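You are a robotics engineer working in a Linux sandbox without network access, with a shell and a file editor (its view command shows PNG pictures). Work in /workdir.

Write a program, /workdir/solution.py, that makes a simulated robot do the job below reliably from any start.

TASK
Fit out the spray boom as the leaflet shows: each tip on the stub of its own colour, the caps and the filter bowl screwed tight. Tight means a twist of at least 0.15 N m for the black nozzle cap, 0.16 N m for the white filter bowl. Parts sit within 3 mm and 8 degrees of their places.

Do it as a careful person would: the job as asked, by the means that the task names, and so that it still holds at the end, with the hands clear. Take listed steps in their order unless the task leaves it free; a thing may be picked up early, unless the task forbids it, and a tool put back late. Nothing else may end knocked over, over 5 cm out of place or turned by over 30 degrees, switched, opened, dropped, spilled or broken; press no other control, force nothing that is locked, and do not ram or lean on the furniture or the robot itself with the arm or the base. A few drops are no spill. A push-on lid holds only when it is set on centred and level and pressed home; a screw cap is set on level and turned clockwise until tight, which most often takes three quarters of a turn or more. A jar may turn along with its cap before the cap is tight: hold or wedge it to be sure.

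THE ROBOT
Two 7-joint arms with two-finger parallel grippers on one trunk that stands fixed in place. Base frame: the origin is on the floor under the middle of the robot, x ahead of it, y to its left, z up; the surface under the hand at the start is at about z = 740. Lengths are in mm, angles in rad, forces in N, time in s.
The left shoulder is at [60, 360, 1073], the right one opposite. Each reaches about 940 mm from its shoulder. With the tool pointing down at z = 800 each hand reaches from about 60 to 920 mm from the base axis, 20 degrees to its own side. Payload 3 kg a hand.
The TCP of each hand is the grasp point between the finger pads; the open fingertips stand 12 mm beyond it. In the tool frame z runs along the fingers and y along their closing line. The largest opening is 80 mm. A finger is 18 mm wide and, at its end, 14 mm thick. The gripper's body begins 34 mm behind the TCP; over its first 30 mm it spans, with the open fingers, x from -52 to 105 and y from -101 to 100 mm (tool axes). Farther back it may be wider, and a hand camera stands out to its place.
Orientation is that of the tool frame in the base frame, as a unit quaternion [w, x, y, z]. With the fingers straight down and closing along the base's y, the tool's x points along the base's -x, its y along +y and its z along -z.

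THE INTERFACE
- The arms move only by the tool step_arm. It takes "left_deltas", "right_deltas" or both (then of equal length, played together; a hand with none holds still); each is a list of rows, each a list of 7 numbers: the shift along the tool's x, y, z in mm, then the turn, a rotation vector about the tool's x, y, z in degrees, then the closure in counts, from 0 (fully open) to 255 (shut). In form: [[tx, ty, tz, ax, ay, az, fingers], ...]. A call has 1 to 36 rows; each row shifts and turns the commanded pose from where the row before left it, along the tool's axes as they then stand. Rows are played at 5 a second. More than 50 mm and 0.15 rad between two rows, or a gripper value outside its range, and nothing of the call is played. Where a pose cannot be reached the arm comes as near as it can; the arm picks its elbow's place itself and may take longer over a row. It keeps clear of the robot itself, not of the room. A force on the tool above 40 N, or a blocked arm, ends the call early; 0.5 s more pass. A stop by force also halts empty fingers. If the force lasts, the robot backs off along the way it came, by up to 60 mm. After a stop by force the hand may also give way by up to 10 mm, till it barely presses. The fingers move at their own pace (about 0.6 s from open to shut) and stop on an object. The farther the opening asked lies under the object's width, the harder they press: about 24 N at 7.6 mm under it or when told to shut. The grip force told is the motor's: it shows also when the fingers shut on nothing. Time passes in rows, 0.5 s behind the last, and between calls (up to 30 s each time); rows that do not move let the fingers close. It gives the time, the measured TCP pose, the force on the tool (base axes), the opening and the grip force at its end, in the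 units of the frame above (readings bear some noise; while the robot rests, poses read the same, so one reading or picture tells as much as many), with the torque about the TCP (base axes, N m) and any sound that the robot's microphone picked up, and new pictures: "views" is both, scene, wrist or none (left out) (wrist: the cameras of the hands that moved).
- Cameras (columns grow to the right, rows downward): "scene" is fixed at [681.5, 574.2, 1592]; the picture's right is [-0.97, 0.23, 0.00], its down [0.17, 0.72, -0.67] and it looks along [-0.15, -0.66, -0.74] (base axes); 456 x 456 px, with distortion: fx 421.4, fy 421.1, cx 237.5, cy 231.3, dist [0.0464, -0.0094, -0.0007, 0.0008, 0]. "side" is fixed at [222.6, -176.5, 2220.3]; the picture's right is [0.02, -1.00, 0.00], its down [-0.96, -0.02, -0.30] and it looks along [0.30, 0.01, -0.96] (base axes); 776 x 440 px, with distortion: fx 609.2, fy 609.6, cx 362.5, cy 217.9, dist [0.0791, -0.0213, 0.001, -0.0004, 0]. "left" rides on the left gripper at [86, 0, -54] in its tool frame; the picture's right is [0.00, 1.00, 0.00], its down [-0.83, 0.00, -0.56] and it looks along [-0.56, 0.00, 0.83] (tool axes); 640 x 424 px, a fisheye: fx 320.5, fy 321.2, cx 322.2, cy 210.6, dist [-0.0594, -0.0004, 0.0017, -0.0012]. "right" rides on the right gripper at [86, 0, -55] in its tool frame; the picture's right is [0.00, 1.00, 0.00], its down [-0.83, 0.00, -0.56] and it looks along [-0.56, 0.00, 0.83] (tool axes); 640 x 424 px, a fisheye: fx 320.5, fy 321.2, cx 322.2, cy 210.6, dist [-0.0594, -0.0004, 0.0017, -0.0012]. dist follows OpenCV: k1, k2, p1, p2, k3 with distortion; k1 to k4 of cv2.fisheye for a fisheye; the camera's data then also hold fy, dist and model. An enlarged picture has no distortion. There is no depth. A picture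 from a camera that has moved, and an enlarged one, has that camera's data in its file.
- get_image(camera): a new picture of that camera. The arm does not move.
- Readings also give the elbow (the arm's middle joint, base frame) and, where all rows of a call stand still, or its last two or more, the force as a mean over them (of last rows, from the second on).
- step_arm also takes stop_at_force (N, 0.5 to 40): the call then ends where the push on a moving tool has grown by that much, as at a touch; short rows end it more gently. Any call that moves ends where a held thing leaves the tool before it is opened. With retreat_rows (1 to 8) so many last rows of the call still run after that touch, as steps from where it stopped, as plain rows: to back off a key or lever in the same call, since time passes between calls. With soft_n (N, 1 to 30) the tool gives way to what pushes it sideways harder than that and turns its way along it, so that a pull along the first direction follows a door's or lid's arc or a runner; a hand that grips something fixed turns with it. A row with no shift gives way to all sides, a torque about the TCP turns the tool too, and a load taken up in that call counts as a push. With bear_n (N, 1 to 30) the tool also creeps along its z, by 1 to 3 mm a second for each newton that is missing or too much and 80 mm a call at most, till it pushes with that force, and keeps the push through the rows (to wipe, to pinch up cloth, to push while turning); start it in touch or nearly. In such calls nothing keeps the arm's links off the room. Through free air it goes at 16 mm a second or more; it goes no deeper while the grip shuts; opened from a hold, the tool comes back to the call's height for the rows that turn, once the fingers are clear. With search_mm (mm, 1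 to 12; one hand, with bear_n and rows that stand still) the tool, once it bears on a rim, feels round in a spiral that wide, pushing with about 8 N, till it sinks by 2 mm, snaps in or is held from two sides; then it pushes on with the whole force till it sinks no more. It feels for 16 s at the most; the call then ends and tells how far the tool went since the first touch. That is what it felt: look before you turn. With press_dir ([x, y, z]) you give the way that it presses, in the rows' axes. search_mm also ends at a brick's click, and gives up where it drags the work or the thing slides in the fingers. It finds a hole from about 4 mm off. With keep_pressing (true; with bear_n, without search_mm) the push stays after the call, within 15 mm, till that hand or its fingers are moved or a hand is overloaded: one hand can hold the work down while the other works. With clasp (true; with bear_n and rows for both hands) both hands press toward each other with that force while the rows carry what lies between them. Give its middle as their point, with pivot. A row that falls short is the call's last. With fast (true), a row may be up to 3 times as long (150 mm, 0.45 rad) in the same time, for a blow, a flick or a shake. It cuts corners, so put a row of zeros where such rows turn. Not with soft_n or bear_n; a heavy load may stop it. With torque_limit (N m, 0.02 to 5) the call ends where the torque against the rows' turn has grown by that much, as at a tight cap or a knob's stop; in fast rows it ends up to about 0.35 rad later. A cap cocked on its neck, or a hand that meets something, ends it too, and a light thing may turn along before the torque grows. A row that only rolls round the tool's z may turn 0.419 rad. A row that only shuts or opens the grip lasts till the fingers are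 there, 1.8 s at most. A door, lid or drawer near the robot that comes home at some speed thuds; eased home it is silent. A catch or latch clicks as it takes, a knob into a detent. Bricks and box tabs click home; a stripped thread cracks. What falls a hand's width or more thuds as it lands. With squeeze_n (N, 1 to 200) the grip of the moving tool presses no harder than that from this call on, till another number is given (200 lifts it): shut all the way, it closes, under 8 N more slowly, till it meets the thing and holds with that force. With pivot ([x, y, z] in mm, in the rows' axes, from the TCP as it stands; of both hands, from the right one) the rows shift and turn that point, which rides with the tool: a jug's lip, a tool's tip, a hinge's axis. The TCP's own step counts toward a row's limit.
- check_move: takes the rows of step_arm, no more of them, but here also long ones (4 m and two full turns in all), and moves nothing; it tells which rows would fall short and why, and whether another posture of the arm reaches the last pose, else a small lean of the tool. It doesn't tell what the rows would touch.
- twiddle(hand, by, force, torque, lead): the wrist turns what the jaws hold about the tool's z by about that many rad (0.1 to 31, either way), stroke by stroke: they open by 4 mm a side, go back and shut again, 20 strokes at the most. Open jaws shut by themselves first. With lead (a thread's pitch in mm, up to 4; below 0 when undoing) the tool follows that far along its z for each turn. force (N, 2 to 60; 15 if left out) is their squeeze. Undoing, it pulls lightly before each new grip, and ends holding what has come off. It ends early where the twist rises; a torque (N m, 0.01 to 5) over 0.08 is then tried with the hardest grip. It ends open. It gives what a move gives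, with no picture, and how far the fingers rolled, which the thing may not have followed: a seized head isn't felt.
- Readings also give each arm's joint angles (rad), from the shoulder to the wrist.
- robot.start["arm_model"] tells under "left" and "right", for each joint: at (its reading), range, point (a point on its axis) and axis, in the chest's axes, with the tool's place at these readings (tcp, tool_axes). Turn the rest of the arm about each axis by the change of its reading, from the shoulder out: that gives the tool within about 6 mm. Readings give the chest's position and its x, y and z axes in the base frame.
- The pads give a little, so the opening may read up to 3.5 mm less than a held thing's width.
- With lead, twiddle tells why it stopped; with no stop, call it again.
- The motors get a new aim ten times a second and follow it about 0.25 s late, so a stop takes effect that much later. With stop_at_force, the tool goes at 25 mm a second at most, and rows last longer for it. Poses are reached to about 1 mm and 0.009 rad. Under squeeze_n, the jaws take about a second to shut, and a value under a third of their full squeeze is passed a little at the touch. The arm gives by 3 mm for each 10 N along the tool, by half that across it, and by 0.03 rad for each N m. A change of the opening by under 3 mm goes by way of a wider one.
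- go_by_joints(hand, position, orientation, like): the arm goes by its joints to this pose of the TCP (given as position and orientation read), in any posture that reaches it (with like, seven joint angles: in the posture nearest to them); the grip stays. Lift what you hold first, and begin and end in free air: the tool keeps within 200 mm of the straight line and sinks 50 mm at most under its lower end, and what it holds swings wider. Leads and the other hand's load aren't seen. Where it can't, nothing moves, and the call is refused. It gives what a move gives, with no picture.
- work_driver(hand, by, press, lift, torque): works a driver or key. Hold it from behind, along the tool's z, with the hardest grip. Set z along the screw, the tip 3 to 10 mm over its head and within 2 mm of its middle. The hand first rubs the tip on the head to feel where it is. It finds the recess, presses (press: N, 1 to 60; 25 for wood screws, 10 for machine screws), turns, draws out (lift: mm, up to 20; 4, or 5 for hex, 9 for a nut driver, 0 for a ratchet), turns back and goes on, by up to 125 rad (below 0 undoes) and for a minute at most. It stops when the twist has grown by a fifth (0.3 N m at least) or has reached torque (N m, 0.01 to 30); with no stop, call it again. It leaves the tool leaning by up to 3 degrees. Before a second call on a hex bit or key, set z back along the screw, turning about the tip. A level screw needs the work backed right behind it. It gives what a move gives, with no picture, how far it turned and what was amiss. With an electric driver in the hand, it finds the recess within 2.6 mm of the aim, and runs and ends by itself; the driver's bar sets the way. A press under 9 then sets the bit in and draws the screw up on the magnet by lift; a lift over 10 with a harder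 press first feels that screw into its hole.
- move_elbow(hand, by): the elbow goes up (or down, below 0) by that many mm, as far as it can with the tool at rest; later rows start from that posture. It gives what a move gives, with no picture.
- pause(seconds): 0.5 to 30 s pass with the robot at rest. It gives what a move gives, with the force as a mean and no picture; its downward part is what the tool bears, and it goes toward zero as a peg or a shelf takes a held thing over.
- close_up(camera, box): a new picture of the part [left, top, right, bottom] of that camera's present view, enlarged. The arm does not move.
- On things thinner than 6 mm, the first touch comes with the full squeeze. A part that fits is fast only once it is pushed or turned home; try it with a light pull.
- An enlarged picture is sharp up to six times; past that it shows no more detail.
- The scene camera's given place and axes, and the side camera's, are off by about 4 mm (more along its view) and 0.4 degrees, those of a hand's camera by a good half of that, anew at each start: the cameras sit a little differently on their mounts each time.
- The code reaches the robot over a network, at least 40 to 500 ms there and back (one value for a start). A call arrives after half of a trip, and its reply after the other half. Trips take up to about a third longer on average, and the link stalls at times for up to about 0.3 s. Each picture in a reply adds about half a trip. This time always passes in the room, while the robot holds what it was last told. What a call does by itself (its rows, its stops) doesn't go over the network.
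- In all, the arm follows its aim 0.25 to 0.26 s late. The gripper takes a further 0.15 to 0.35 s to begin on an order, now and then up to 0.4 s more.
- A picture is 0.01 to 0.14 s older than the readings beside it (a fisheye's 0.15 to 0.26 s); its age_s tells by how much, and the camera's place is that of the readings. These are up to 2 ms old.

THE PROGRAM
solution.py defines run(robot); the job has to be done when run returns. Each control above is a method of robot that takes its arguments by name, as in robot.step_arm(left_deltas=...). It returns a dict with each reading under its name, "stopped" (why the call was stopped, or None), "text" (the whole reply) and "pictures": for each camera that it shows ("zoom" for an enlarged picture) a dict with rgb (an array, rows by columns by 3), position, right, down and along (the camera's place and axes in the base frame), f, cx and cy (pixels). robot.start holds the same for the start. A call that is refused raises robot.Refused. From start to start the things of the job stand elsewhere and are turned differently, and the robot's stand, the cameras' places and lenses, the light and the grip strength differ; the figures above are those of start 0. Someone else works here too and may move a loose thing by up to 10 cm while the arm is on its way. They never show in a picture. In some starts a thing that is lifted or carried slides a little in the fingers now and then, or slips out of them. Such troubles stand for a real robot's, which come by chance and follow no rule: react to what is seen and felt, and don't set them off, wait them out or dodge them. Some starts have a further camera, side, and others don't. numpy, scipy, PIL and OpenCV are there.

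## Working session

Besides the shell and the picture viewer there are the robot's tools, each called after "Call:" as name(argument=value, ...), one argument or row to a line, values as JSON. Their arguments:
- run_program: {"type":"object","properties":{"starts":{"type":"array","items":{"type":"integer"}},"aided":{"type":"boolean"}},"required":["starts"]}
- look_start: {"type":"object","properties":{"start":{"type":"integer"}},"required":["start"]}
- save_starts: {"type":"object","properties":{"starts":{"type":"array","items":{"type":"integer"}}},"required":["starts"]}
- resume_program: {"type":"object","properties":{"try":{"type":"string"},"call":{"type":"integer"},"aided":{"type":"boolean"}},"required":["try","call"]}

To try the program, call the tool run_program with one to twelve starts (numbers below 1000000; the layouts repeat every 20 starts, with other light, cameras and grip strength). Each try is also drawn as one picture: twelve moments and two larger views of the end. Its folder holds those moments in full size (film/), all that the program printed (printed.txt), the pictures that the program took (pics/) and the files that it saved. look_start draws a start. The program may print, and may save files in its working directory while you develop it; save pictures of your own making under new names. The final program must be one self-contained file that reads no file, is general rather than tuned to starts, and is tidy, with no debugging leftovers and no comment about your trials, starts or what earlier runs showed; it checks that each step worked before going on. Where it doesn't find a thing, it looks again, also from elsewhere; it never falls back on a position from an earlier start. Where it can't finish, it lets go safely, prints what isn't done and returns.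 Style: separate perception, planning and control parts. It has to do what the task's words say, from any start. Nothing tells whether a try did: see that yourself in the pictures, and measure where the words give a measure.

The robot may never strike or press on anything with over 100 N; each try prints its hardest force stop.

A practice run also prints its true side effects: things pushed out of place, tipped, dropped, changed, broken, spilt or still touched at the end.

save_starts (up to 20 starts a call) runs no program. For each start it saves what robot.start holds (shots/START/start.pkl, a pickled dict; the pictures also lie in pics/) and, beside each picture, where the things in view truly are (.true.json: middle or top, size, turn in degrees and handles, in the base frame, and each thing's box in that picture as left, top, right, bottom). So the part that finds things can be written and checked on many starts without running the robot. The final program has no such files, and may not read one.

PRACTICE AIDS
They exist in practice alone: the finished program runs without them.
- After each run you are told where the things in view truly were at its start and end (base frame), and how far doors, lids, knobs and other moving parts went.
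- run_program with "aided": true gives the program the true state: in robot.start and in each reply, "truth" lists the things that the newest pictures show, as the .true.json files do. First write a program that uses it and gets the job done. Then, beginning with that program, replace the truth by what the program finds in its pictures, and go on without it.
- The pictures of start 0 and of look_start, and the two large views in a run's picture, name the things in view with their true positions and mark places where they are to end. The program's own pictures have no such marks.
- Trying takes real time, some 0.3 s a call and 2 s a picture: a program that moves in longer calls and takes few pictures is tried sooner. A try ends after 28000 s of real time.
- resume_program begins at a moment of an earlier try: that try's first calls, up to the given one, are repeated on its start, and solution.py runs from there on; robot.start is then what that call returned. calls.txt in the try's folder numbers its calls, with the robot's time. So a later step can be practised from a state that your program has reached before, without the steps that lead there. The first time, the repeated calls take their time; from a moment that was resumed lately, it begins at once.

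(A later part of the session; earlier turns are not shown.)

Call:
run_program(
  starts=[61,73,76,79,71,77,86,90],
  aided=true,
)

```text
start 61: the program ran to its end; ended at 2000 s after 979 calls; force stops 0; side effects: none; picture: runs/033_start61/film.png
truly, at the start (base frame, mm): white nozzle strainer middle [706.0, 213.0, 753.0], turned 171.0 degrees; brass swirl core middle [588.0, 356.0, 766.0], turned -103.0 degrees; green nozzle tip middle [549.0, -156.0, 748.0], turned 171.0 degrees; white nozzle strainer middle [424.0, 272.0, 753.0], turned 136.0 degrees; brass swirl core middle [578.0, 311.0, 766.0], turned -103.0 degrees; yellow nozzle tip middle [648.0, -494.0, 748.0], turned 6.0 degrees; white nozzle strainer middle [734.0, -140.0, 753.0], turned -20.0 degrees; brass swirl core middle [568.0, 266.0, 766.0], turned -103.0 degrees; red nozzle tip middle [493.0, -316.0, 748.0], turned 148.0 degrees; white nozzle strainer middle [744.0, 243.0, 753.0], turned 29.0 degrees; brass swirl core middle [558.0, 222.0, 766.0], turned -103.0 degrees; blue nozzle tip middle [772.0, -257.0, 748.0], turned -133.0 degrees; orange filter screen middle [650.0, -25.0, 762.0], turned -123.0 degrees; black nozzle cap middle [688.0, -138.0, 751.0], turned 18.0 degrees; black nozzle cap middle [782.0, -369.0, 751.0], turned -26.0 degrees; black nozzle cap middle [665.0, -341.0, 751.0], turned -40.0 degrees
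truly, at the end (base frame, mm): white nozzle strainer middle [600.0, 105.0, 797.0], turned 152.0 degrees; brass swirl core middle [600.0, 105.0, 816.0], turned -117.0 degrees; green nozzle tip middle [600.0, 105.0, 824.0], turned -174.0 degrees; white nozzle strainer middle [600.0, -138.0, 797.0], turned 132.0 degrees; brass swirl core middle [600.0, 18.0, 816.0], turned -118.0 degrees; yellow nozzle tip middle [600.0, 18.0, 824.0], turned 22.0 degrees; white nozzle strainer middle [600.0, -225.0, 797.0], turned -10.0 degrees; brass swirl core middle [600.0, -138.0, 816.0], turned -104.0 degrees; red nozzle tip middle [601.0, -138.0, 824.0], turned 148.0 degrees; white nozzle strainer middle [600.0, 18.0, 797.0], turned 46.0 degrees; brass swirl core middle [600.0, -225.0, 816.0], turned -105.0 degrees; blue nozzle tip middle [600.0, -225.0, 824.0], turned -134.0 degrees; orange filter screen middle [600.0, -60.0, 814.0], turned 30.0 degrees; black nozzle cap middle [600.0, 18.0, 817.0], turned -28.0 degrees; black nozzle cap middle [600.0, 105.0, 817.0], turned -27.0 degrees; black nozzle cap middle [600.0, -225.0, 817.0], turned -56.0 degrees
979 The boom is fitted out
end 979 calls 190 pics 2000 s 1976 real 208 cpu 321 MB

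start 73: the program ran to its end; ended at 1139 s after 703 calls; force stops 0; side effects: none; picture: runs/033_start73/film.png
truly, at the start (base frame, mm): white nozzle strainer middle [694.0, 439.0, 753.0], turned -98.0 degrees; brass swirl core middle [703.0, 366.0, 766.0], turned -82.0 degrees; green nozzle tip middle [600.0, -371.0, 748.0], turned 104.0 degrees; white nozzle strainer middle [846.0, -72.0, 753.0], turned 52.0 degrees; brass swirl core middle [710.0, 321.0, 766.0], turned -82.0 degrees; yellow nozzle tip middle [582.0, -461.0, 748.0], turned 91.0 degrees; white nozzle strainer middle [797.0, 161.0, 753.0], turned -11.0 degrees; brass swirl core middle [716.0, 275.0, 766.0], turned -82.0 degrees; red nozzle tip middle [888.0, -436.0, 748.0], turned -27.0 degrees; white nozzle strainer middle [640.0, 289.0, 753.0], turned 127.0 degrees; brass swirl core middle [723.0, 230.0, 766.0], turned -82.0 degrees; blue nozzle tip middle [752.0, -117.0, 748.0], turned 119.0 degrees; orange filter screen middle [756.0, -3.0, 762.0], turned 135.0 degrees; black nozzle cap middle [819.0, -370.0, 751.0], turned -60.0 degrees; black nozzle cap middle [494.0, -480.0, 751.0], turned 80.0 degrees; black nozzle cap middle [657.0, -548.0, 751.0], turned 107.0 degrees
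truly, at the end (base frame, mm): white nozzle strainer middle [700.0, -138.0, 797.0], turned 60.0 degrees; brass swirl core middle [700.0, 105.0, 816.0], turned -81.0 degrees; green nozzle tip middle [600.0, -371.0, 748.0], turned 104.0 degrees; white nozzle strainer middle [700.0, -225.0, 797.0], turned 50.0 degrees; brass swirl core middle [700.0, 18.0, 816.0], turned -96.0 degrees; yellow nozzle tip middle [582.0, -461.0, 748.0], turned 91.0 degrees; white nozzle strainer middle [700.0, 105.0, 797.0], turned 124.0 degrees; brass swirl core middle [927.0, -200.0, 747.0], turned -11.0 degrees; red nozzle tip middle [888.0, -436.0, 748.0], turned -27.0 degrees; white nozzle strainer middle [700.0, 18.0, 797.0], turned 122.0 degrees; brass swirl core middle [700.0, -138.0, 816.0], turned -97.0 degrees; blue nozzle tip middle [926.0, -218.0, 749.0], turned 144.0 degrees; orange filter screen middle [756.0, -3.0, 762.0], turned 135.0 degrees; black nozzle cap middle [819.0, -370.0, 751.0], turned -60.0 degrees; black nozzle cap middle [494.0, -480.0, 751.0], turned 80.0 degrees; black nozzle cap middle [657.0, -548.0, 751.0], turned 107.0 degrees
702 Stopped: too many things went wrong
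end 703 calls 155 pics 1139 s 1292 real 192 cpu 311 MB

start 76: the program ran to its end; ended at 1896 s after 965 calls; force stops 0; side effects: none; picture: runs/033_start76/film.png
truly, at the start (base frame, mm): white nozzle strainer middle [560.0, 244.0, 753.0], turned 176.0 degrees; brass swirl core middle [635.0, 281.0, 766.0], turned -84.0 degrees; green nozzle tip middle [741.0, -514.0, 748.0], turned 120.0 degrees; white nozzle strainer middle [570.0, 111.0, 753.0], turned -174.0 degrees; brass swirl core middle [640.0, 236.0, 766.0], turned -84.0 degrees; yellow nozzle tip middle [688.0, -305.0, 748.0], turned 75.0 degrees; white nozzle strainer middle [687.0, 343.0, 753.0], turned -153.0 degrees; brass swirl core middle [645.0, 190.0, 766.0], turned -84.0 degrees; red nozzle tip middle [550.0, -303.0, 748.0], turned -149.0 degrees; white nozzle strainer middle [762.0, 195.0, 753.0], turned 151.0 degrees; brass swirl core middle [650.0, 144.0, 766.0], turned -84.0 degrees; blue nozzle tip middle [683.0, -490.0, 748.0], turned 76.0 degrees; orange filter screen middle [486.0, -85.0, 762.0], turned 87.0 degrees; black nozzle cap middle [532.0, -522.0, 751.0], turned -120.0 degrees; black nozzle cap middle [734.0, -465.0, 751.0], turned 90.0 degrees; black nozzle cap middle [483.0, -444.0, 751.0], turned -25.0 degrees
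truly, at the end (base frame, mm): white nozzle strainer middle [650.0, 55.0, 797.0], turned 174.0 degrees; brass swirl core middle [650.0, 55.0, 816.0], turned -100.0 degrees; green nozzle tip middle [650.0, 55.0, 825.0], turned 173.0 degrees; white nozzle strainer middle [650.0, -275.0, 797.0], turned -147.0 degrees; brass swirl core middle [650.0, -32.0, 816.0], turned -84.0 degrees; yellow nozzle tip middle [650.0, -32.0, 824.0], turned 105.0 degrees; white nozzle strainer middle [650.0, -188.0, 797.0], turned -126.0 degrees; brass swirl core middle [650.0, -187.0, 816.0], turned -106.0 degrees; red nozzle tip middle [651.0, -188.0, 824.0], turned 167.0 degrees; white nozzle strainer middle [650.0, -32.0, 797.0], turned 141.0 degrees; brass swirl core middle [650.0, -275.0, 816.0], turned -98.0 degrees; blue nozzle tip middle [650.0, -275.0, 824.0], turned 76.0 degrees; orange filter screen middle [486.0, -85.0, 762.0], turned 87.0 degrees; black nozzle cap middle [894.0, 3.0, 756.0], turned -139.0 degrees; black nozzle cap middle [650.0, -275.0, 817.0], turned 64.0 degrees; black nozzle cap middle [650.0, -188.0, 817.0], turned -32.0 degrees
964 Stopped: too many things went wrong
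end 965 calls 192 pics 1896 s 1810 real 203 cpu 311 MB

start 79: the program ran to its end; ended at 1451 s after 993 calls; force stops 0; side effects: none; picture: runs/033_start79/film.png
truly, at the start (base frame, mm): white nozzle strainer middle [759.0, 357.0, 753.0], turned -25.0 degrees; brass swirl core middle [612.0, 334.0, 766.0], turned -90.0 degrees; green nozzle tip middle [694.0, -263.0, 760.0], turned 81.0 degrees; white nozzle strainer middle [841.0, 157.0, 753.0], turned -16.0 degrees; brass swirl core middle [612.0, 288.0, 766.0], turned -90.0 degrees; yellow nozzle tip middle [526.0, -257.0, 748.0], turned -143.0 degrees; white nozzle strainer middle [542.0, 344.0, 753.0], turned -83.0 degrees; brass swirl core middle [612.0, 242.0, 766.0], turned -90.0 degrees; red nozzle tip middle [490.0, -494.0, 748.0], turned 19.0 degrees; white nozzle strainer middle [540.0, 250.0, 753.0], turned -112.0 degrees; brass swirl core middle [612.0, 196.0, 766.0], turned -90.0 degrees; blue nozzle tip middle [813.0, -315.0, 748.0], turned -165.0 degrees; orange filter screen middle [821.0, 201.0, 762.0], turned -160.0 degrees; black nozzle cap middle [473.0, -565.0, 751.0], turned 128.0 degrees; black nozzle cap middle [558.0, -560.0, 751.0], turned -123.0 degrees; black nozzle cap middle [725.0, -123.0, 751.0], turned -45.0 degrees
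truly, at the end (base frame, mm): white nozzle strainer middle [600.0, -138.0, 797.0], turned -34.0 degrees; brass swirl core middle [600.0, 105.0, 816.0], turned -105.0 degrees; green nozzle tip middle [1009.0, 395.0, 748.0], turned -75.0 degrees; white nozzle strainer middle [600.0, -225.0, 797.0], turned -11.0 degrees; brass swirl core middle [600.0, 18.0, 816.0], turned -107.0 degrees; yellow nozzle tip middle [600.0, 18.0, 825.0], turned -127.0 degrees; white nozzle strainer middle [600.0, 105.0, 797.0], turned -101.0 degrees; brass swirl core middle [600.0, -225.0, 816.0], turned 66.0 degrees; red nozzle tip middle [601.0, -138.0, 825.0], turned -150.0 degrees; white nozzle strainer middle [600.0, 18.0, 797.0], turned -120.0 degrees; brass swirl core middle [600.0, -138.0, 816.0], turned -148.0 degrees; blue nozzle tip middle [600.0, -226.0, 825.0], turned -164.0 degrees; orange filter screen middle [821.0, 201.0, 762.0], turned -160.0 degrees; black nozzle cap middle [473.0, -565.0, 751.0], turned 128.0 degrees; black nozzle cap middle [558.0, -560.0, 751.0], turned -123.0 degrees; black nozzle cap middle [725.0, -123.0, 751.0], turned -45.0 degrees
992 Stopped: too many things went wrong
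end 993 calls 210 pics 1451 s 1631 real 226 cpu 299 MB

start 71: the program ran to its end; ended at 701 s after 527 calls; force stops 0; side effects: swirl core on the floor; picture: runs/033_start71/film.png
truly, at the start (base frame, mm): white nozzle strainer middle [751.0, 88.0, 753.0], turned -86.0 degrees; brass swirl core middle [464.0, 239.0, 766.0], turned -81.0 degrees; green nozzle tip middle [475.0, -481.0, 748.0], turned -4.0 degrees; white nozzle strainer middle [528.0, -35.0, 753.0], turned -48.0 degrees; brass swirl core middle [471.0, 193.0, 766.0], turned -81.0 degrees; yellow nozzle tip middle [532.0, -589.0, 748.0], turned 177.0 degrees; white nozzle strainer middle [715.0, -58.0, 753.0], turned -160.0 degrees; brass swirl core middle [478.0, 148.0, 766.0], turned -81.0 degrees; red nozzle tip middle [649.0, -635.0, 748.0], turned -38.0 degrees; white nozzle strainer middle [484.0, -213.0, 753.0], turned -153.0 degrees; brass swirl core middle [486.0, 102.0, 766.0], turned -81.0 degrees; blue nozzle tip middle [608.0, -388.0, 748.0], turned -174.0 degrees; orange filter screen middle [666.0, 319.0, 762.0], turned -1.0 degrees; black nozzle cap middle [679.0, -555.0, 751.0], turned -141.0 degrees; black nozzle cap middle [466.0, -145.0, 751.0], turned 157.0 degrees; black nozzle cap middle [669.0, -435.0, 751.0], turned 163.0 degrees
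truly, at the end (base frame, mm): white nozzle strainer middle [600.0, 5.0, 797.0], turned -71.0 degrees; brass swirl core middle [-974.0, 1687.0, 7.0], turned 157.0 degrees; green nozzle tip middle [475.0, -481.0, 748.0], turned -4.0 degrees; white nozzle strainer middle [600.0, -82.0, 797.0], turned -41.0 degrees; brass swirl core middle [471.0, 193.0, 766.0], turned -81.0 degrees; yellow nozzle tip middle [532.0, -589.0, 748.0], turned 177.0 degrees; white nozzle strainer middle [600.0, -238.0, 797.0], turned -153.0 degrees; brass swirl core middle [600.0, -81.0, 816.0], turned -81.0 degrees; red nozzle tip middle [649.0, -635.0, 748.0], turned -38.0 degrees; white nozzle strainer middle [600.0, -325.0, 797.0], turned -169.0 degrees; brass swirl core middle [486.0, 102.0, 766.0], turned -81.0 degrees; blue nozzle tip middle [608.0, -388.0, 748.0], turned -174.0 degrees; orange filter screen middle [666.0, 319.0, 762.0], turned -1.0 degrees; black nozzle cap middle [679.0, -555.0, 751.0], turned -141.0 degrees; black nozzle cap middle [466.0, -145.0, 751.0], turned 157.0 degrees; black nozzle cap middle [669.0, -435.0, 751.0], turned 163.0 degrees
526 Stopped: not found: core
end 527 calls 123 pics 701 s 804 real 108 cpu 319 MB

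start 77: the program ran to its end; ended at 2680 s after 1219 calls; force stops 0; side effects: none; picture: runs/033_start77/film.png
truly, at the start (base frame, mm): white nozzle strainer middle [740.0, 238.0, 753.0], turned 22.0 degrees; brass swirl core middle [488.0, 290.0, 766.0], turned -97.0 degrees; green nozzle tip middle [564.0, -562.0, 748.0], turned -147.0 degrees; white nozzle strainer middle [495.0, 61.0, 753.0], turned 53.0 degrees; brass swirl core middle [483.0, 244.0, 766.0], turned -97.0 degrees; yellow nozzle tip middle [575.0, -173.0, 756.0], turned -177.0 degrees; white nozzle strainer middle [630.0, 245.0, 753.0], turned 127.0 degrees; brass swirl core middle [478.0, 199.0, 766.0], turned -97.0 degrees; red nozzle tip middle [483.0, -499.0, 748.0], turned 106.0 degrees; white nozzle strainer middle [685.0, -54.0, 753.0], turned -83.0 degrees; brass swirl core middle [472.0, 153.0, 766.0], turned -97.0 degrees; blue nozzle tip middle [724.0, -457.0, 748.0], turned 46.0 degrees; orange filter screen middle [644.0, 432.0, 762.0], turned -54.0 degrees; black nozzle cap middle [669.0, -274.0, 751.0], turned 129.0 degrees; black nozzle cap middle [759.0, -85.0, 751.0], turned -115.0 degrees; black nozzle cap middle [656.0, -160.0, 751.0], turned 35.0 degrees
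truly, at the end (base frame, mm): white nozzle strainer middle [600.0, 18.0, 797.0], turned 7.0 degrees; brass swirl core middle [600.0, 106.0, 816.0], turned -113.0 degrees; green nozzle tip middle [600.0, 105.0, 824.0], turned -120.0 degrees; white nozzle strainer middle [600.0, -138.0, 797.0], turned -12.0 degrees; brass swirl core middle [600.0, -225.0, 816.0], turned -13.0 degrees; yellow nozzle tip middle [600.0, 18.0, 824.0], turned -162.0 degrees; white nozzle strainer middle [600.0, 105.0, 797.0], turned 146.0 degrees; brass swirl core middle [600.0, 18.0, 816.0], turned -111.0 degrees; red nozzle tip middle [600.0, -137.0, 824.0], turned 103.0 degrees; white nozzle strainer middle [600.0, -225.0, 797.0], turned -78.0 degrees; brass swirl core middle [600.0, -137.0, 816.0], turned -101.0 degrees; blue nozzle tip middle [600.0, -225.0, 824.0], turned 45.0 degrees; orange filter screen middle [600.0, -60.0, 814.0], turned -97.0 degrees; black nozzle cap middle [600.0, -225.0, 817.0], turned 116.0 degrees; black nozzle cap middle [600.0, 18.0, 817.0], turned -131.0 degrees; black nozzle cap middle [600.0, -138.0, 817.0], turned 26.0 degrees
1219 The boom is fitted out
end 1219 calls 183 pics 2680 s 2332 real 251 cpu 309 MB

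start 86: the program ran to its end; ended at 3112 s after 1779 calls; force stops 0; side effects: none; picture: runs/033_start86/film.png
truly, at the start (base frame, mm): white nozzle strainer middle [507.0, -17.0, 753.0], turned -39.0 degrees; brass swirl core middle [670.0, 288.0, 766.0], turned -93.0 degrees; green nozzle tip middle [626.0, -634.0, 748.0], turned -13.0 degrees; white nozzle strainer middle [741.0, 0.0, 753.0], turned 131.0 degrees; brass swirl core middle [668.0, 242.0, 766.0], turned -93.0 degrees; yellow nozzle tip middle [697.0, -445.0, 748.0], turned -123.0 degrees; white nozzle strainer middle [695.0, 74.0, 753.0], turned 24.0 degrees; brass swirl core middle [665.0, 196.0, 766.0], turned -93.0 degrees; red nozzle tip middle [575.0, -650.0, 748.0], turned -4.0 degrees; white nozzle strainer middle [521.0, 250.0, 753.0], turned 55.0 degrees; brass swirl core middle [663.0, 150.0, 766.0], turned -93.0 degrees; blue nozzle tip middle [794.0, -198.0, 748.0], turned 137.0 degrees; orange filter screen middle [772.0, -63.0, 762.0], turned -34.0 degrees; black nozzle cap middle [935.0, -476.0, 751.0], turned 18.0 degrees; black nozzle cap middle [807.0, -254.0, 751.0], turned 77.0 degrees; black nozzle cap middle [585.0, -234.0, 751.0], turned -96.0 degrees
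truly, at the end (base frame, mm): white nozzle strainer middle [650.0, -238.0, 797.0], turned -34.0 degrees; brass swirl core middle [650.0, 5.0, 816.0], turned -107.0 degrees; green nozzle tip middle [650.0, 5.0, 824.0], turned -101.0 degrees; white nozzle strainer middle [650.0, -325.0, 797.0], turned -36.0 degrees; brass swirl core middle [650.0, -82.0, 816.0], turned -92.0 degrees; yellow nozzle tip middle [650.0, -82.0, 824.0], turned -108.0 degrees; white nozzle strainer middle [650.0, -82.0, 797.0], turned 32.0 degrees; brass swirl core middle [650.0, -238.0, 816.0], turned -110.0 degrees; red nozzle tip middle [650.0, -238.0, 824.0], turned 130.0 degrees; white nozzle strainer middle [650.0, 5.0, 797.0], turned 33.0 degrees; brass swirl core middle [650.0, -325.0, 816.0], turned -122.0 degrees; blue nozzle tip middle [650.0, -325.0, 824.0], turned 149.0 degrees; orange filter screen middle [650.0, -160.0, 814.0], turned -42.0 degrees; black nozzle cap middle [650.0, -238.0, 817.0], turned -83.0 degrees; black nozzle cap middle [650.0, 5.0, 817.0], turned 95.0 degrees; black nozzle cap middle [650.0, -82.0, 817.0], turned -94.0 degrees
1779 The boom is fitted out
end 1779 calls 402 pics 3112 s 3316 real 525 cpu 320 MB

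start 90: the program ran to its end; ended at 2007 s after 1016 calls; force stops 0; side effects: none; picture: runs/033_start90/film.png
truly, at the start (base frame, mm): white nozzle strainer middle [915.0, -228.0, 753.0], turned 4.0 degrees; brass swirl core middle [780.0, 206.0, 766.0], turned -113.0 degrees; green nozzle tip middle [779.0, -523.0, 748.0], turned 81.0 degrees; white nozzle strainer middle [613.0, 259.0, 753.0], turned 168.0 degrees; brass swirl core middle [762.0, 164.0, 766.0], turned -113.0 degrees; yellow nozzle tip middle [690.0, -713.0, 748.0], turned 131.0 degrees; white nozzle strainer middle [599.0, 78.0, 753.0], turned 66.0 degrees; brass swirl core middle [745.0, 121.0, 766.0], turned -113.0 degrees; red nozzle tip middle [620.0, -542.0, 748.0], turned -179.0 degrees; white nozzle strainer middle [831.0, -79.0, 753.0], turned -165.0 degrees; brass swirl core middle [727.0, 79.0, 766.0], turned -113.0 degrees; blue nozzle tip middle [608.0, -630.0, 748.0], turned 173.0 degrees; orange filter screen middle [786.0, -141.0, 762.0], turned -169.0 degrees; black nozzle cap middle [774.0, -591.0, 751.0], turned -138.0 degrees; black nozzle cap middle [791.0, -369.0, 751.0], turned 39.0 degrees; black nozzle cap middle [786.0, -659.0, 751.0], turned 25.0 degrees
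truly, at the end (base frame, mm): white nozzle strainer middle [700.0, -375.0, 797.0], turned 11.0 degrees; brass swirl core middle [700.0, -132.0, 816.0], turned -127.0 degrees; green nozzle tip middle [700.0, -45.0, 824.0], turned 95.0 degrees; white nozzle strainer middle [700.0, -45.0, 797.0], turned 146.0 degrees; brass swirl core middle [700.0, -45.0, 816.0], turned -130.0 degrees; yellow nozzle tip middle [701.0, -132.0, 824.0], turned 146.0 degrees; white nozzle strainer middle [700.0, -132.0, 797.0], turned 75.0 degrees; brass swirl core middle [700.0, -375.0, 816.0], turned -142.0 degrees; red nozzle tip middle [699.0, -288.0, 824.0], turned -179.0 degrees; white nozzle strainer middle [700.0, -288.0, 797.0], turned -169.0 degrees; brass swirl core middle [700.0, -288.0, 816.0], turned -128.0 degrees; blue nozzle tip middle [700.0, -375.0, 824.0], turned -171.0 degrees; orange filter screen middle [700.0, -210.0, 814.0], turned 165.0 degrees; black nozzle cap middle [700.0, -288.0, 817.0], turned -154.0 degrees; black nozzle cap middle [700.0, -132.0, 817.0], turned 83.0 degrees; black nozzle cap middle [700.0, -375.0, 817.0], turned 26.0 degrees
1016 The boom is fitted out
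end 1016 calls 177 pics 2007 s 1937 real 181 cpu 318 MB
```

```bash
cd /workdir; python3 dev/summ.py runs/033_start* | grep -v -e unwound -e catches | uniq -c | cut -c1-170
```

```text
      1 == runs/033_start61 [ 979 p190   2000s  1976r] e calib 0 sight 0.60/1.8 held 0.50/1.0 OK
      1    tw 9.0T 7.1T 7.4T 7.2T 6.8T | str -32.7..-32.2 cor -6.4..-5.8 tip -0.8..0.7 cap -9.5 scr -10.0..99.0 bowl -11.6
      1      508 ## TEST DROP cap [ 688.6 -137.5  883.3]
      1      508 ## Trouble: the cap has left the fingers
      1      614 ## TEST DROP screen [599.2 -60.  860.2]
      1      614 ## Trouble: the screen has left the fingers
      1      629 ## The screen is not seen to sit right on the filter socket
      1      637 ## Looking for: screen
      1      699 plan left RELAY pick [825.6 -18.6 757.3] yaw -34 tilt -33 op 36 place [432.9   5.5 760.7] yaw -60 tilt 54
      1      727 ## TEST DROP screen [464.1  -4.8 845.8]
      1      727 ## Trouble: the screen has left the fingers
      1      750 ## TEST DROP screen [531.  -31.8 853.5]
      1      750 ## Trouble: the screen has left the fingers
      1      770 ## TEST DROP screen [565.9 -46.  855.1]
      1      770 ## Trouble: the screen has left the fingers
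      1      828 ## TEST DROP bowl [ 745.5 -140.4  860.7]
      1      828 ## Trouble: the bowl has left the fingers
      1      834 ## Looking for: bowl
      1      898 plan right RELAY pick [ 844.5 -171.9  764.3] yaw 1 tilt -24 op 56 place [434.7 115.7 772.5] yaw 80 tilt -44
      1      922 plan right RELAY pick [441.  134.9 763.9] yaw 84 tilt 38 op 56 place [428.8  87.8 792.1] yaw 60 tilt -52
      1 == runs/033_start71 [ 527 p123    701s   804r] e calib 0 sight 0.70/0.9 held 0.58/0.8 FAILED
      1    tw  | str -32.6..-32.2 cor -6.5..99.0
      1      240 ## TEST DROP strainer [598.8   3.3 864.9]
      1      240 ## Trouble: the strainer has left the fingers
      1      294 ## TEST DROP core [597.3   1.7 851.6]
      1      294 ## Trouble: the core has left the fingers
      1      312 ## The core is not seen to sit right on the green socket
      1      319 ## Looking for: core
      1      387 ## Looking for: core
      1      460 ## Looking for: core
      1      526 ## Stopped: not found: core
      1 == runs/033_start73 [ 703 p155   1139s  1292r] e calib 0 sight 0.48/1.4 held 0.49/1.0 FAILED
      1    tw  | str -33.0..-32.3 cor -6.9..99.0
      1      173 ## TEST DROP strainer [699.5 103.6 863.1]
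      1      173 ## Trouble: the strainer has left the fingers
      1      196 ## TEST DROP strainer [701.4 105.1 891.1]
      1      196 ## Trouble: the strainer has left the fingers
      1      240 plan left RELAY pick [800.3 123.5 755.8] yaw -178 tilt 10 op 28 place [507.7 116.2 761.6] yaw -40 tilt 54
      1      266 plan left RELAY pick [765.2  39.5 755.5] yaw -105 tilt -8 op 22 place [ 501.4 -129.1  756.9] yaw 20 tilt 50
      1      296 plan right RELAY pick [ 503.2 -127.3  757.2] yaw 23 tilt -29 op 28 place [ 519.  -122.7  762.8] yaw 20 tilt 54
      1      344 plan left RELAY pick [497.6 127.2 757.2] yaw -37 tilt -29 op 28 place [517.7 107.8 762.8] yaw -40 tilt 54
      1      451 ## TEST DROP core [ 700.4 -140.   852.6]
      1      451 ## Trouble: the core has left the fingers
      1      470 ## The core is not seen to sit right on the red socket
      1      477 ## Looking for: core
      1      587 ## drag core [ 927.3  -200.44  746.6 ] lean 90 dir 84
      1      587 ## Trouble: there is no way to take the core
      1      595 ## drag core [ 927.7  -200.17  746.6 ] lean 90 dir 84
      1      595 ## Trouble: there is no way to take the core
      1      604 ## drag core [ 927.28 -200.31  746.6 ] lean 90 dir 83
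      1      604 ## Trouble: there is no way to take the core
      1      622 ## drag core [ 927.57 -200.54  746.6 ] lean 90 dir 83
      1      622 ## Trouble: there is no way to take the core
      1      631 ## drag core [ 927.6  -200.39  746.6 ] lean 90 dir 83
      1      631 ## Trouble: there is no way to take the core
      1      639 ## drag core [ 927.47 -200.24  746.6 ] lean 90 dir 83
      1      639 ## Trouble: there is no way to take the core
      1      648 ## drag core [ 927.08 -200.95  746.6 ] lean 90 dir -96
      1      648 ## Trouble: there is no way to take the core
      1      655 ## drag core [ 927.31 -200.24  746.6 ] lean 90 dir 84
      1      655 ## Trouble: there is no way to take the core
      1      663 ## drag core [ 927.51 -200.96  746.6 ] lean 90 dir -96
      1      663 ## Trouble: there is no way to take the core
      1      671 ## drag core [ 927.72 -200.17  746.6 ] lean 90 dir 84
      1      671 ## Trouble: there is no way to take the core
      1      678 ## drag core [ 927.21 -200.39  746.6 ] lean 90 dir 84
      1      678 ## Trouble: there is no way to take the core
      1      686 ## drag core [ 927.57 -200.99  746.6 ] lean 90 dir -96
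      1      686 ## Trouble: there is no way to take the core
      1      702 ## drag core [ 927.02 -200.22  746.6 ] lean 90 dir 83
      1      702 ## Trouble: there is no way to take the core
      1      702 ## Stopped: too many things went wrong
      1 == runs/033_start76 [ 965 p192   1896s  1810r] e calib 0 sight 0.51/1.2 held 0.58/1.2 FAILED
      1    tw 7.8T 6.9T 7.1T | str -32.6..-32.2 cor -6.5..-5.3 tip -0.7..99.0 cap -9.5
      1      129 ## The strainer is not where it was
      1      214 plan left RELAY pick [526.9 195.7 757.2] yaw -61 tilt -29 op 28 place [467.2  69.7 762.8] yaw -40 tilt 54
      1      403 ## TEST DROP red tip [ 549.7 -301.1  875. ]
      1      403 ## Trouble: the red tip has left the fingers
      1      481 ## TEST DROP green tip [ 742.2 -512.1  874.9]
      1      481 ## Trouble: the green tip has left the fingers
      1      533 plan right RELAY pick [ 755.4 -518.1  755.8] yaw -27 tilt 10 op 33 place [462.   77.8 758.6] yaw 40 tilt -36
      1      633 ## TEST DROP cap [ 650.2 -188.7  869.3]
      1      633 ## Trouble: the cap has left the fingers
      1      649 ## The cap is not seen to sit right on the red socket
      1      656 ## Looking for: cap
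      1      737 ## The red tip is not seen to sit right on the red socket
      1      744 ## Trouble: the red tip is not on the red socket
      1      874 ## drag cap [894.02   4.21 755.6 ] lean 90 dir 132
      1      874 ## Trouble: there is no way to take the cap
      1      882 ## drag cap [893.48   3.41 755.6 ] lean 90 dir 129
      1      882 ## Trouble: there is no way to take the cap
      1      889 ## drag cap [894.42   3.61 755.6 ] lean 90 dir 130
      1      889 ## Trouble: there is no way to take the cap
      1      896 ## drag cap [894.14   3.5  755.6 ] lean 90 dir 131
      1      896 ## Trouble: there is no way to take the cap
      1      903 ## drag cap [894.49   3.5  755.6 ] lean 90 dir 131
      1      903 ## Trouble: there is no way to take the cap
      1      910 ## drag cap [893.85   3.53 755.6 ] lean 90 dir 130
      1      910 ## Trouble: there is no way to take the cap
      1      918 ## drag cap [893.7   3.3 755.6] lean 90 dir 130
      1      918 ## Trouble: there is no way to take the cap
      1      927 ## drag cap [894.27   3.7  755.6 ] lean 90 dir 131
      1      927 ## Trouble: there is no way to take the cap
      1      934 ## drag cap [894.41   3.38 755.6 ] lean 90 dir 130
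      1      934 ## Trouble: there is no way to take the cap
      1      942 ## drag cap [895.08   3.6  755.6 ] lean 90 dir 130
      1      942 ## Trouble: there is no way to take the cap
      1      949 ## drag cap [894.57   3.44 755.6 ] lean 90 dir 131
      1      949 ## Trouble: there is no way to take the cap
      1      957 ## drag cap [893.79   3.62 755.6 ] lean 90 dir 130
      1      957 ## Trouble: there is no way to take the cap
      1      964 ## drag cap [894.08   3.41 755.6 ] lean 90 dir 130
      1      964 ## Trouble: there is no way to take the cap
      1      964 ## Stopped: too many things went wrong
      1 == runs/033_start77 [1219 p183   2680s  2332r] e calib 0 sight 0.43/1.0 held 0.46/1.4 OK
      1    tw 7.2T 7.1T 7.3T 7.0T 6.4T | str -32.9..-32.1 cor -6.8..99.0 tip -0.7..0.2 cap -9.4 scr -10.0..-10.0 bowl -11.4
      1      173 ## TEST DROP strainer [529.6  -4.1 844.6]
      1      173 ## Trouble: the strainer has left the fingers
      1      195 ## TEST DROP strainer [622.  213.  839.9]
      1      195 ## Trouble: the strainer has left the fingers
      1      240 plan left RELAY pick [656.5 275.2 757.2] yaw 48 tilt 44 op 28 place [ 422.8 -120.   765.5] yaw -40 tilt -39
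      1      282 ## TEST DROP strainer [570.8 -64.7 896.1]
      1      282 ## Trouble: the strainer has left the fingers
      1      295 ## drag strainer [550.51  47.8  746.45] lean 83 dir -93
      1      297 ## Drawing the strainer into the open
      1      318 plan right RELAY pick [539.8  47.3 755.8] yaw 95 tilt 10 op 18 place [ 424.  -128.1  764.3] yaw 20 tilt 54
      1      344 plan right RELAY pick [496.3  35.5 756.7] yaw 97 tilt 20 op 28 place [ 411.1 -311.4  761.8] yaw 100 tilt 54
      1      367 plan right RELAY pick [ 410.6 -322.7  757.2] yaw 97 tilt -29 op 28 place [ 419.2 -302.7  762.8] yaw 20 tilt 54
      1      419 plan right RELAY pick [ 415.2 -126.4  757.2] yaw 13 tilt -29 op 28 place [ 438.9 -122.6  762.8] yaw 20 tilt 54
      1      424 ## Trouble: the fingers did not get hold of the strainer
      1      434 plan right RELAY pick [ 415.4 -126.5  757.2] yaw 13 tilt -29 op 28 place [ 438.9 -122.6  762.8] yaw 20 tilt 54
      1      438 ## Trouble: the fingers did not get hold of the strainer
      1      447 plan right RELAY pick [ 413.7 -126.9  757.2] yaw 194 tilt 44 op 28 place [ 425.2 -134.   765.5] yaw 60 tilt -39
      1      459 stop step_arm stopped in row 36 (right hand): the arm was blocked; the commanded pose is now the measured one [[0.9, 0.8, -0.5], [0.6, 0.2, -0.5]]
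      1      459 ## Trouble: the right hand was stopped: stopped in row 36 (right hand): the arm was blocked; the commanded pose is now the measured one
      1      460 stop step_arm stopped in row 2 (right hand): the arm was blocked; the commanded pose is now the measured one [[1.3, 0.7, -0.4], [-0.2, -0.5, -0.3]]
      1      460 ## Trouble: the right hand does not get up
      1      506 stop step_arm stopped in row 3 (right hand): the held thing left the tool; the commanded pose is now the measured one [[0.3, -0.3, 0.0], [0.4, -0.4, 0
      1      506 ## Trouble: the right hand was stopped: stopped in row 3 (right hand): the held thing left the tool; the commanded pose is now the measured one
      1      617 ## TEST DROP core [ 598.  -223.9  851.4]
      1      617 ## Trouble: the core has left the fingers
      1      628 fitted core blue rise 99.0 score 0.00 ERR [-0.89  0.43 -3.05] tilt 130
      1      631 fitted core blue rise 99.0 score 0.00 ERR [-0.89  0.43 -3.05] tilt 130
      1      634 fitted core blue rise 99.0 score 0.00 ERR [-0.89  0.43 -3.05] tilt 130
      1      634 ## The core is not seen to sit right on the blue socket
      1      646 ## Trouble: the core cannot be put in as it is held
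      1      648 ## TEST DROP core [ 600.1 -223.9  909. ]
      1      648 ## Trouble: the core has left the fingers
      1      658 fitted core blue rise 99.0 score 0.00 ERR [ 0.11  0.43 -3.05] tilt 100
      1      661 fitted core blue rise 99.0 score 0.00 ERR [ 0.11  0.43 -3.05] tilt 100
      1      664 fitted core blue rise 99.0 score 0.00 ERR [ 0.11  0.43 -3.05] tilt 100
      1      664 ## The core is not seen to sit right on the blue socket
      1      675 ## Trouble: the core is askew in the fingers
      1      733 plan right RELAY pick [ 418.2 -118.9  756.9] yaw 109 tilt 49 op 27 place [ 423.9 -130.9  757.3] yaw 40 tilt -32
      1      769 ## TEST DROP core [ 599.9 -226.5  851.5]
      1      769 ## Trouble: the core has left the fingers
      1      802 ## drag core [ 649.45 -194.34  746.  ] lean 0 dir 0
      1      804 ## Drawing the core into the open
      1 == runs/033_start79 [ 993 p210   1451s  1631r] e calib 0 sight 0.68/1.3 held 0.22/0.8 FAILED
      1    tw  | str -32.7..-32.2 cor -6.6..99.0 tip -0.8..99.0
      1      262 ## TEST DROP core [608.9 296.1 825.2]
      1      262 ## Trouble: the core has left the fingers
      1      329 ## TEST DROP core [ 601.1 -139.2  850.4]
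      1      329 ## Trouble: the core has left the fingers
      1      370 plan right RELAY pick [ 663.  -108.   755.5] yaw 179 tilt -8 op 27 place [431.3 -65.2 758.8] yaw 40 tilt 52
      1      397 ## TEST DROP core [ 599.3 -224.   850.2]
      1      397 ## Trouble: the core has left the fingers
      1      408 fitted core blue rise 99.0 score 0.00 ERR [-0.03 -0.19 -2.94] tilt 92
      1      411 fitted core blue rise 99.0 score 0.00 ERR [-0.03 -0.19 -2.94] tilt 92
      1      414 fitted core blue rise 99.0 score 0.00 ERR [-0.03 -0.19 -2.94] tilt 92
      1      414 ## The core is not seen to sit right on the blue socket
      1      422 ## Trouble: the core is not clear in the fingers
      1      449 plan right RELAY pick [433.4 -54.3 756.9] yaw 129 tilt 49 op 27 place [426.  107.  757.3] yaw 60 tilt -32
      1      519 ## Trouble: the fingers did not get hold of the blue tip
      1      554 stop step_arm stopped in row 14 (right hand): the held thing left the tool; the commanded pose is now the measured one [[-0.2, 0.0, -0.7], [0.3, -0.3,
      1      554 ## Trouble: the green tip has left the fingers
      1      570 ## The green tip is not seen to sit right on the green socket
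      1      577 ## Looking for: green tip
      1      697 ## TEST DROP red tip [ 572.2 -218.   875.4]
      1      697 ## Trouble: the red tip has left the fingers
      1      733 ## TEST DROP red tip [ 599.6 -139.   854.1]
      1      733 ## Trouble: the red tip has left the fingers
      1      770 ## TEST DROP red tip [ 598.6 -138.3  852.6]
      1      770 ## Trouble: the red tip has left the fingers
      1      785 ## The red tip is not seen to sit right on the red socket
      1      792 ## Looking for: red tip
      1      898 ## drag green tip [1007.96  394.47  748.65] lean 0 dir 0
      1      898 ## Trouble: there is no way to take the green tip
      1      905 ## drag green tip [1007.9   394.25  748.65] lean 0 dir 0
      1      905 ## Trouble: there is no way to take the green tip
      1      913 ## drag green tip [1008.17  394.86  748.65] lean 0 dir 0
      1      913 ## Trouble: there is no way to take the green tip
      1      920 ## drag green tip [1008.4   394.52  748.65] lean 0 dir 0
      1      920 ## Trouble: there is no way to take the green tip
      1      928 ## drag green tip [1007.91  394.72  748.65] lean 0 dir 0
      1      928 ## Trouble: there is no way to take the green tip
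      1      936 ## drag green tip [1008.46  394.55  748.65] lean 0 dir 0
      1      936 ## Trouble: there is no way to take the green tip
      1      944 ## drag green tip [1008.45  394.42  748.65] lean 0 dir 0
      1      944 ## Trouble: there is no way to take the green tip
      1      952 ## drag green tip [1008.57  394.75  748.65] lean 0 dir 0
      1      952 ## Trouble: there is no way to take the green tip
      1      959 ## drag green tip [1008.34  394.65  748.65] lean 0 dir 0
      1      959 ## Trouble: there is no way to take the green tip
      1      967 ## drag green tip [1008.18  394.61  748.65] lean 0 dir 0
      1      967 ## Trouble: there is no way to take the green tip
      1      975 ## drag green tip [1008.2   394.49  748.65] lean 0 dir 0
      1      975 ## Trouble: there is no way to take the green tip
      1      984 ## drag green tip [1007.98  394.29  748.65] lean 0 dir 0
      1      984 ## Trouble: there is no way to take the green tip
      1      992 ## drag green tip [1008.07  394.53  748.65] lean 0 dir 0
      1      992 ## Trouble: there is no way to take the green tip
      1      992 ## Stopped: too many things went wrong
      1 == runs/033_start86 [1779 p402   3112s  3316r] e calib 0 sight 0.35/1.1 held 0.47/0.9 OK
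      1    tw 6.7T 9.0T 6.8T 7.3T 6.4T | str -33.5..-32.1 cor -6.6..-5.2 tip -0.7..99.0 cap -9.5 scr -10.5..-10.5 bowl -11.6
      1      134 ## TEST DROP strainer [ 650.9 -324.8  863.3]
      1      134 ## Trouble: the strainer has left the fingers
      1      198 ## TEST DROP strainer [ 695.7 -118.9  848.3]
      1      198 ## Trouble: the strainer has left the fingers
      1      208 ## drag strainer [ 600.35 -250.62  746.45] lean 83 dir 36
      1      209 ## Drawing the strainer into the open
      1      221 ## The strainer is not where it was
      1      224 ## Looking for: strainer
      1      284 ## The strainer is not where it was
      1      287 ## Looking for: strainer
      1      345 ## The strainer is not where it was
      1      348 ## Looking for: strainer
      1      408 ## The strainer is not where it was
      1      411 ## Looking for: strainer
      1      471 ## drag strainer [ 599.86 -250.1   746.45] lean 83 dir 35
      1      472 ## Drawing the strainer into the open
      1      481 ## Looking for: strainer
      1      540 ## The strainer is not where it was
      1      543 ## Looking for: strainer
      1      603 ## drag strainer [ 600.14 -249.41  746.45] lean 83 dir 35
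      1      604 ## Drawing the strainer into the open
      1      613 ## Looking for: strainer
      1      677 ## drag strainer [ 597.39 -252.31  746.45] lean 83 dir 35
      1      678 ## Drawing the strainer into the open
      1      691 ## drag strainer [ 590.26 -258.92  746.45] lean 83 dir 36
      1      692 ## Drawing the strainer into the open
      1      705 ## drag strainer [ 584.96 -263.24  746.45] lean 83 dir 37
      1      707 ## Drawing the strainer into the open
      1      727 ## drag strainer [ 698.39 -147.56  746.45] lean 83 dir 110
      1      729 ## Drawing the strainer into the open
      1      743 plan right RELAY pick [ 556.5 -285.1  756.2] yaw 36 tilt -14 op 28 place [468.6 100.9 761.4] yaw 40 tilt -38
      1      767 ## drag strainer [ 704.81 -141.27  746.45] lean 83 dir 119
      1      769 ## Drawing the strainer into the open
      1      785 ## drag strainer [ 721.4  -131.42  746.45] lean 83 dir 117
      1      787 ## Drawing the strainer into the open
      1      803 ## drag strainer [ 757.83 -112.77  746.45] lean 83 dir 119
      1      805 ## Drawing the strainer into the open
      1      822 plan right RELAY pick [ 775.5 -146.3  754.4] yaw -58 tilt 0 op 28 place [458.6 -46.8 760.8] yaw 20 tilt 54
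      1      845 plan right RELAY pick [439.8 -56.3 757.2] yaw 25 tilt -29 op 28 place [467.5 -40.1 762.8] yaw 40 tilt 54
      1      894 ## The strainer is not where it was
      1      897 ## Looking for: strainer
      1      964 plan left RELAY pick [474.1 110.4 757.2] yaw 46 tilt 44 op 28 place [473.   39.7 765.5] yaw -40 tilt -39
      1      1181 ## TEST DROP red tip [ 650.7 -237.3  852.8]
      1      1181 ## Trouble: the red tip has left the fingers
      1      1196 ## The red tip is not seen to sit right on the red socket
      1      1206 ## Looking for: red tip
      1      1289 ## TEST DROP green tip [ 641.  -250.5  874.7]
      1      1289 ## Trouble: the green tip has left the fingers
      1      1295 ## Looking for: green tip
      1      1369 ## drag red tip [ 891.94 -349.45  748.59] lean 121 dir -31
      1      1371 ## Drawing the red tip into the open
      1      1388 plan right RELAY pick [ 852.6 -342.1  757. ] yaw -26 tilt -24 op 33 place [465.   -2.2 757.3] yaw 40 tilt -34
      1      1419 plan right RELAY pick [485.7  14.7 757.2] yaw 40 tilt -29 op 33 place [463.8  -3.1 756.9] yaw 40 tilt 50
      1      1466 plan right RELAY pick [ 421.3 -458.1  757.2] yaw -38 tilt 44 op 33 place [457.4  -8.6 757.2] yaw 40 tilt -28
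      1      1527 ## TEST DROP cap [649.8   5.3 871.3]
      1      1527 ## Trouble: the cap has left the fingers
      1      1536 fitted cap green rise 99.0 score 0.00 ERR [-2.89  1.93 -1.95] tilt 19
      1      1539 fitted cap green rise 99.0 score 0.00 ERR [-2.89  1.93 -1.95] tilt 19
      1      1542 fitted cap green rise 99.0 score 0.00 ERR [-2.89  1.93 -1.95] tilt 19
      1      1542 ## The cap is not seen to sit right on the green socket
      1      1715 ## TEST DROP screen [ 649.1 -159.7  860.1]
      1      1715 ## Trouble: the screen has left the fingers
      1 == runs/033_start90 [1016 p177   2007s  1937r] e calib 0 sight 0.60/1.7 held 0.46/1.6 OK
      1    tw 6.8T 7.1T 6.8T 6.7T 6.8T | str -32.9..-31.9 cor -7.0..-6.1 tip -0.9..1.2 cap -9.7 scr -10.4..99.0 bowl -11.7
      1      648 ## TEST DROP screen [ 699.9 -211.4  858.7]
      1      648 ## Trouble: the screen has left the fingers
      1      659 plan right RELAY pick [ 771.9 -178.4  754.4] yaw 2 tilt 0 op 36 place [503.9 -61.1 763. ] yaw 40 tilt 54
      1      684 plan right RELAY pick [496.2 -66.8 757.2] yaw 37 tilt 44 op 36 place [505.   -0.2 778.4] yaw 40 tilt -46
      1      719 ## TEST DROP screen [509.9   7.4 969.7]
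      1      719 ## Trouble: the screen has left the fingers
      1      742 ## TEST DROP screen [ 700.7 -209.8  860.4]
      1      742 ## Trouble: the screen has left the fingers
      1      755 plan right RELAY pick [ 855.4 -116.   757.3] yaw 155 tilt 38 op 36 place [505.6   0.3 788.4] yaw 40 tilt -51
      1      791 ## TEST DROP screen [ 552.5 -170.1  953.4]
      1      791 ## Trouble: the screen has left the fingers
      1      811 ## TEST DROP screen [ 516.2 -160.9  846.9]
      1      811 ## Trouble: the screen has left the fingers
      1      831 ## TEST DROP screen [ 702.  -210.2  860.4]
      1      831 ## Trouble: the screen has left the fingers
      1      846 ## The screen is not seen to sit right on the filter socket
      1      857 ## Looking for: screen
      1      924 plan right RELAY pick [ 609.5 -253.2  757.3] yaw -26 tilt -33 op 36 place [513.9 -52.7 760.7] yaw 40 tilt 54
```

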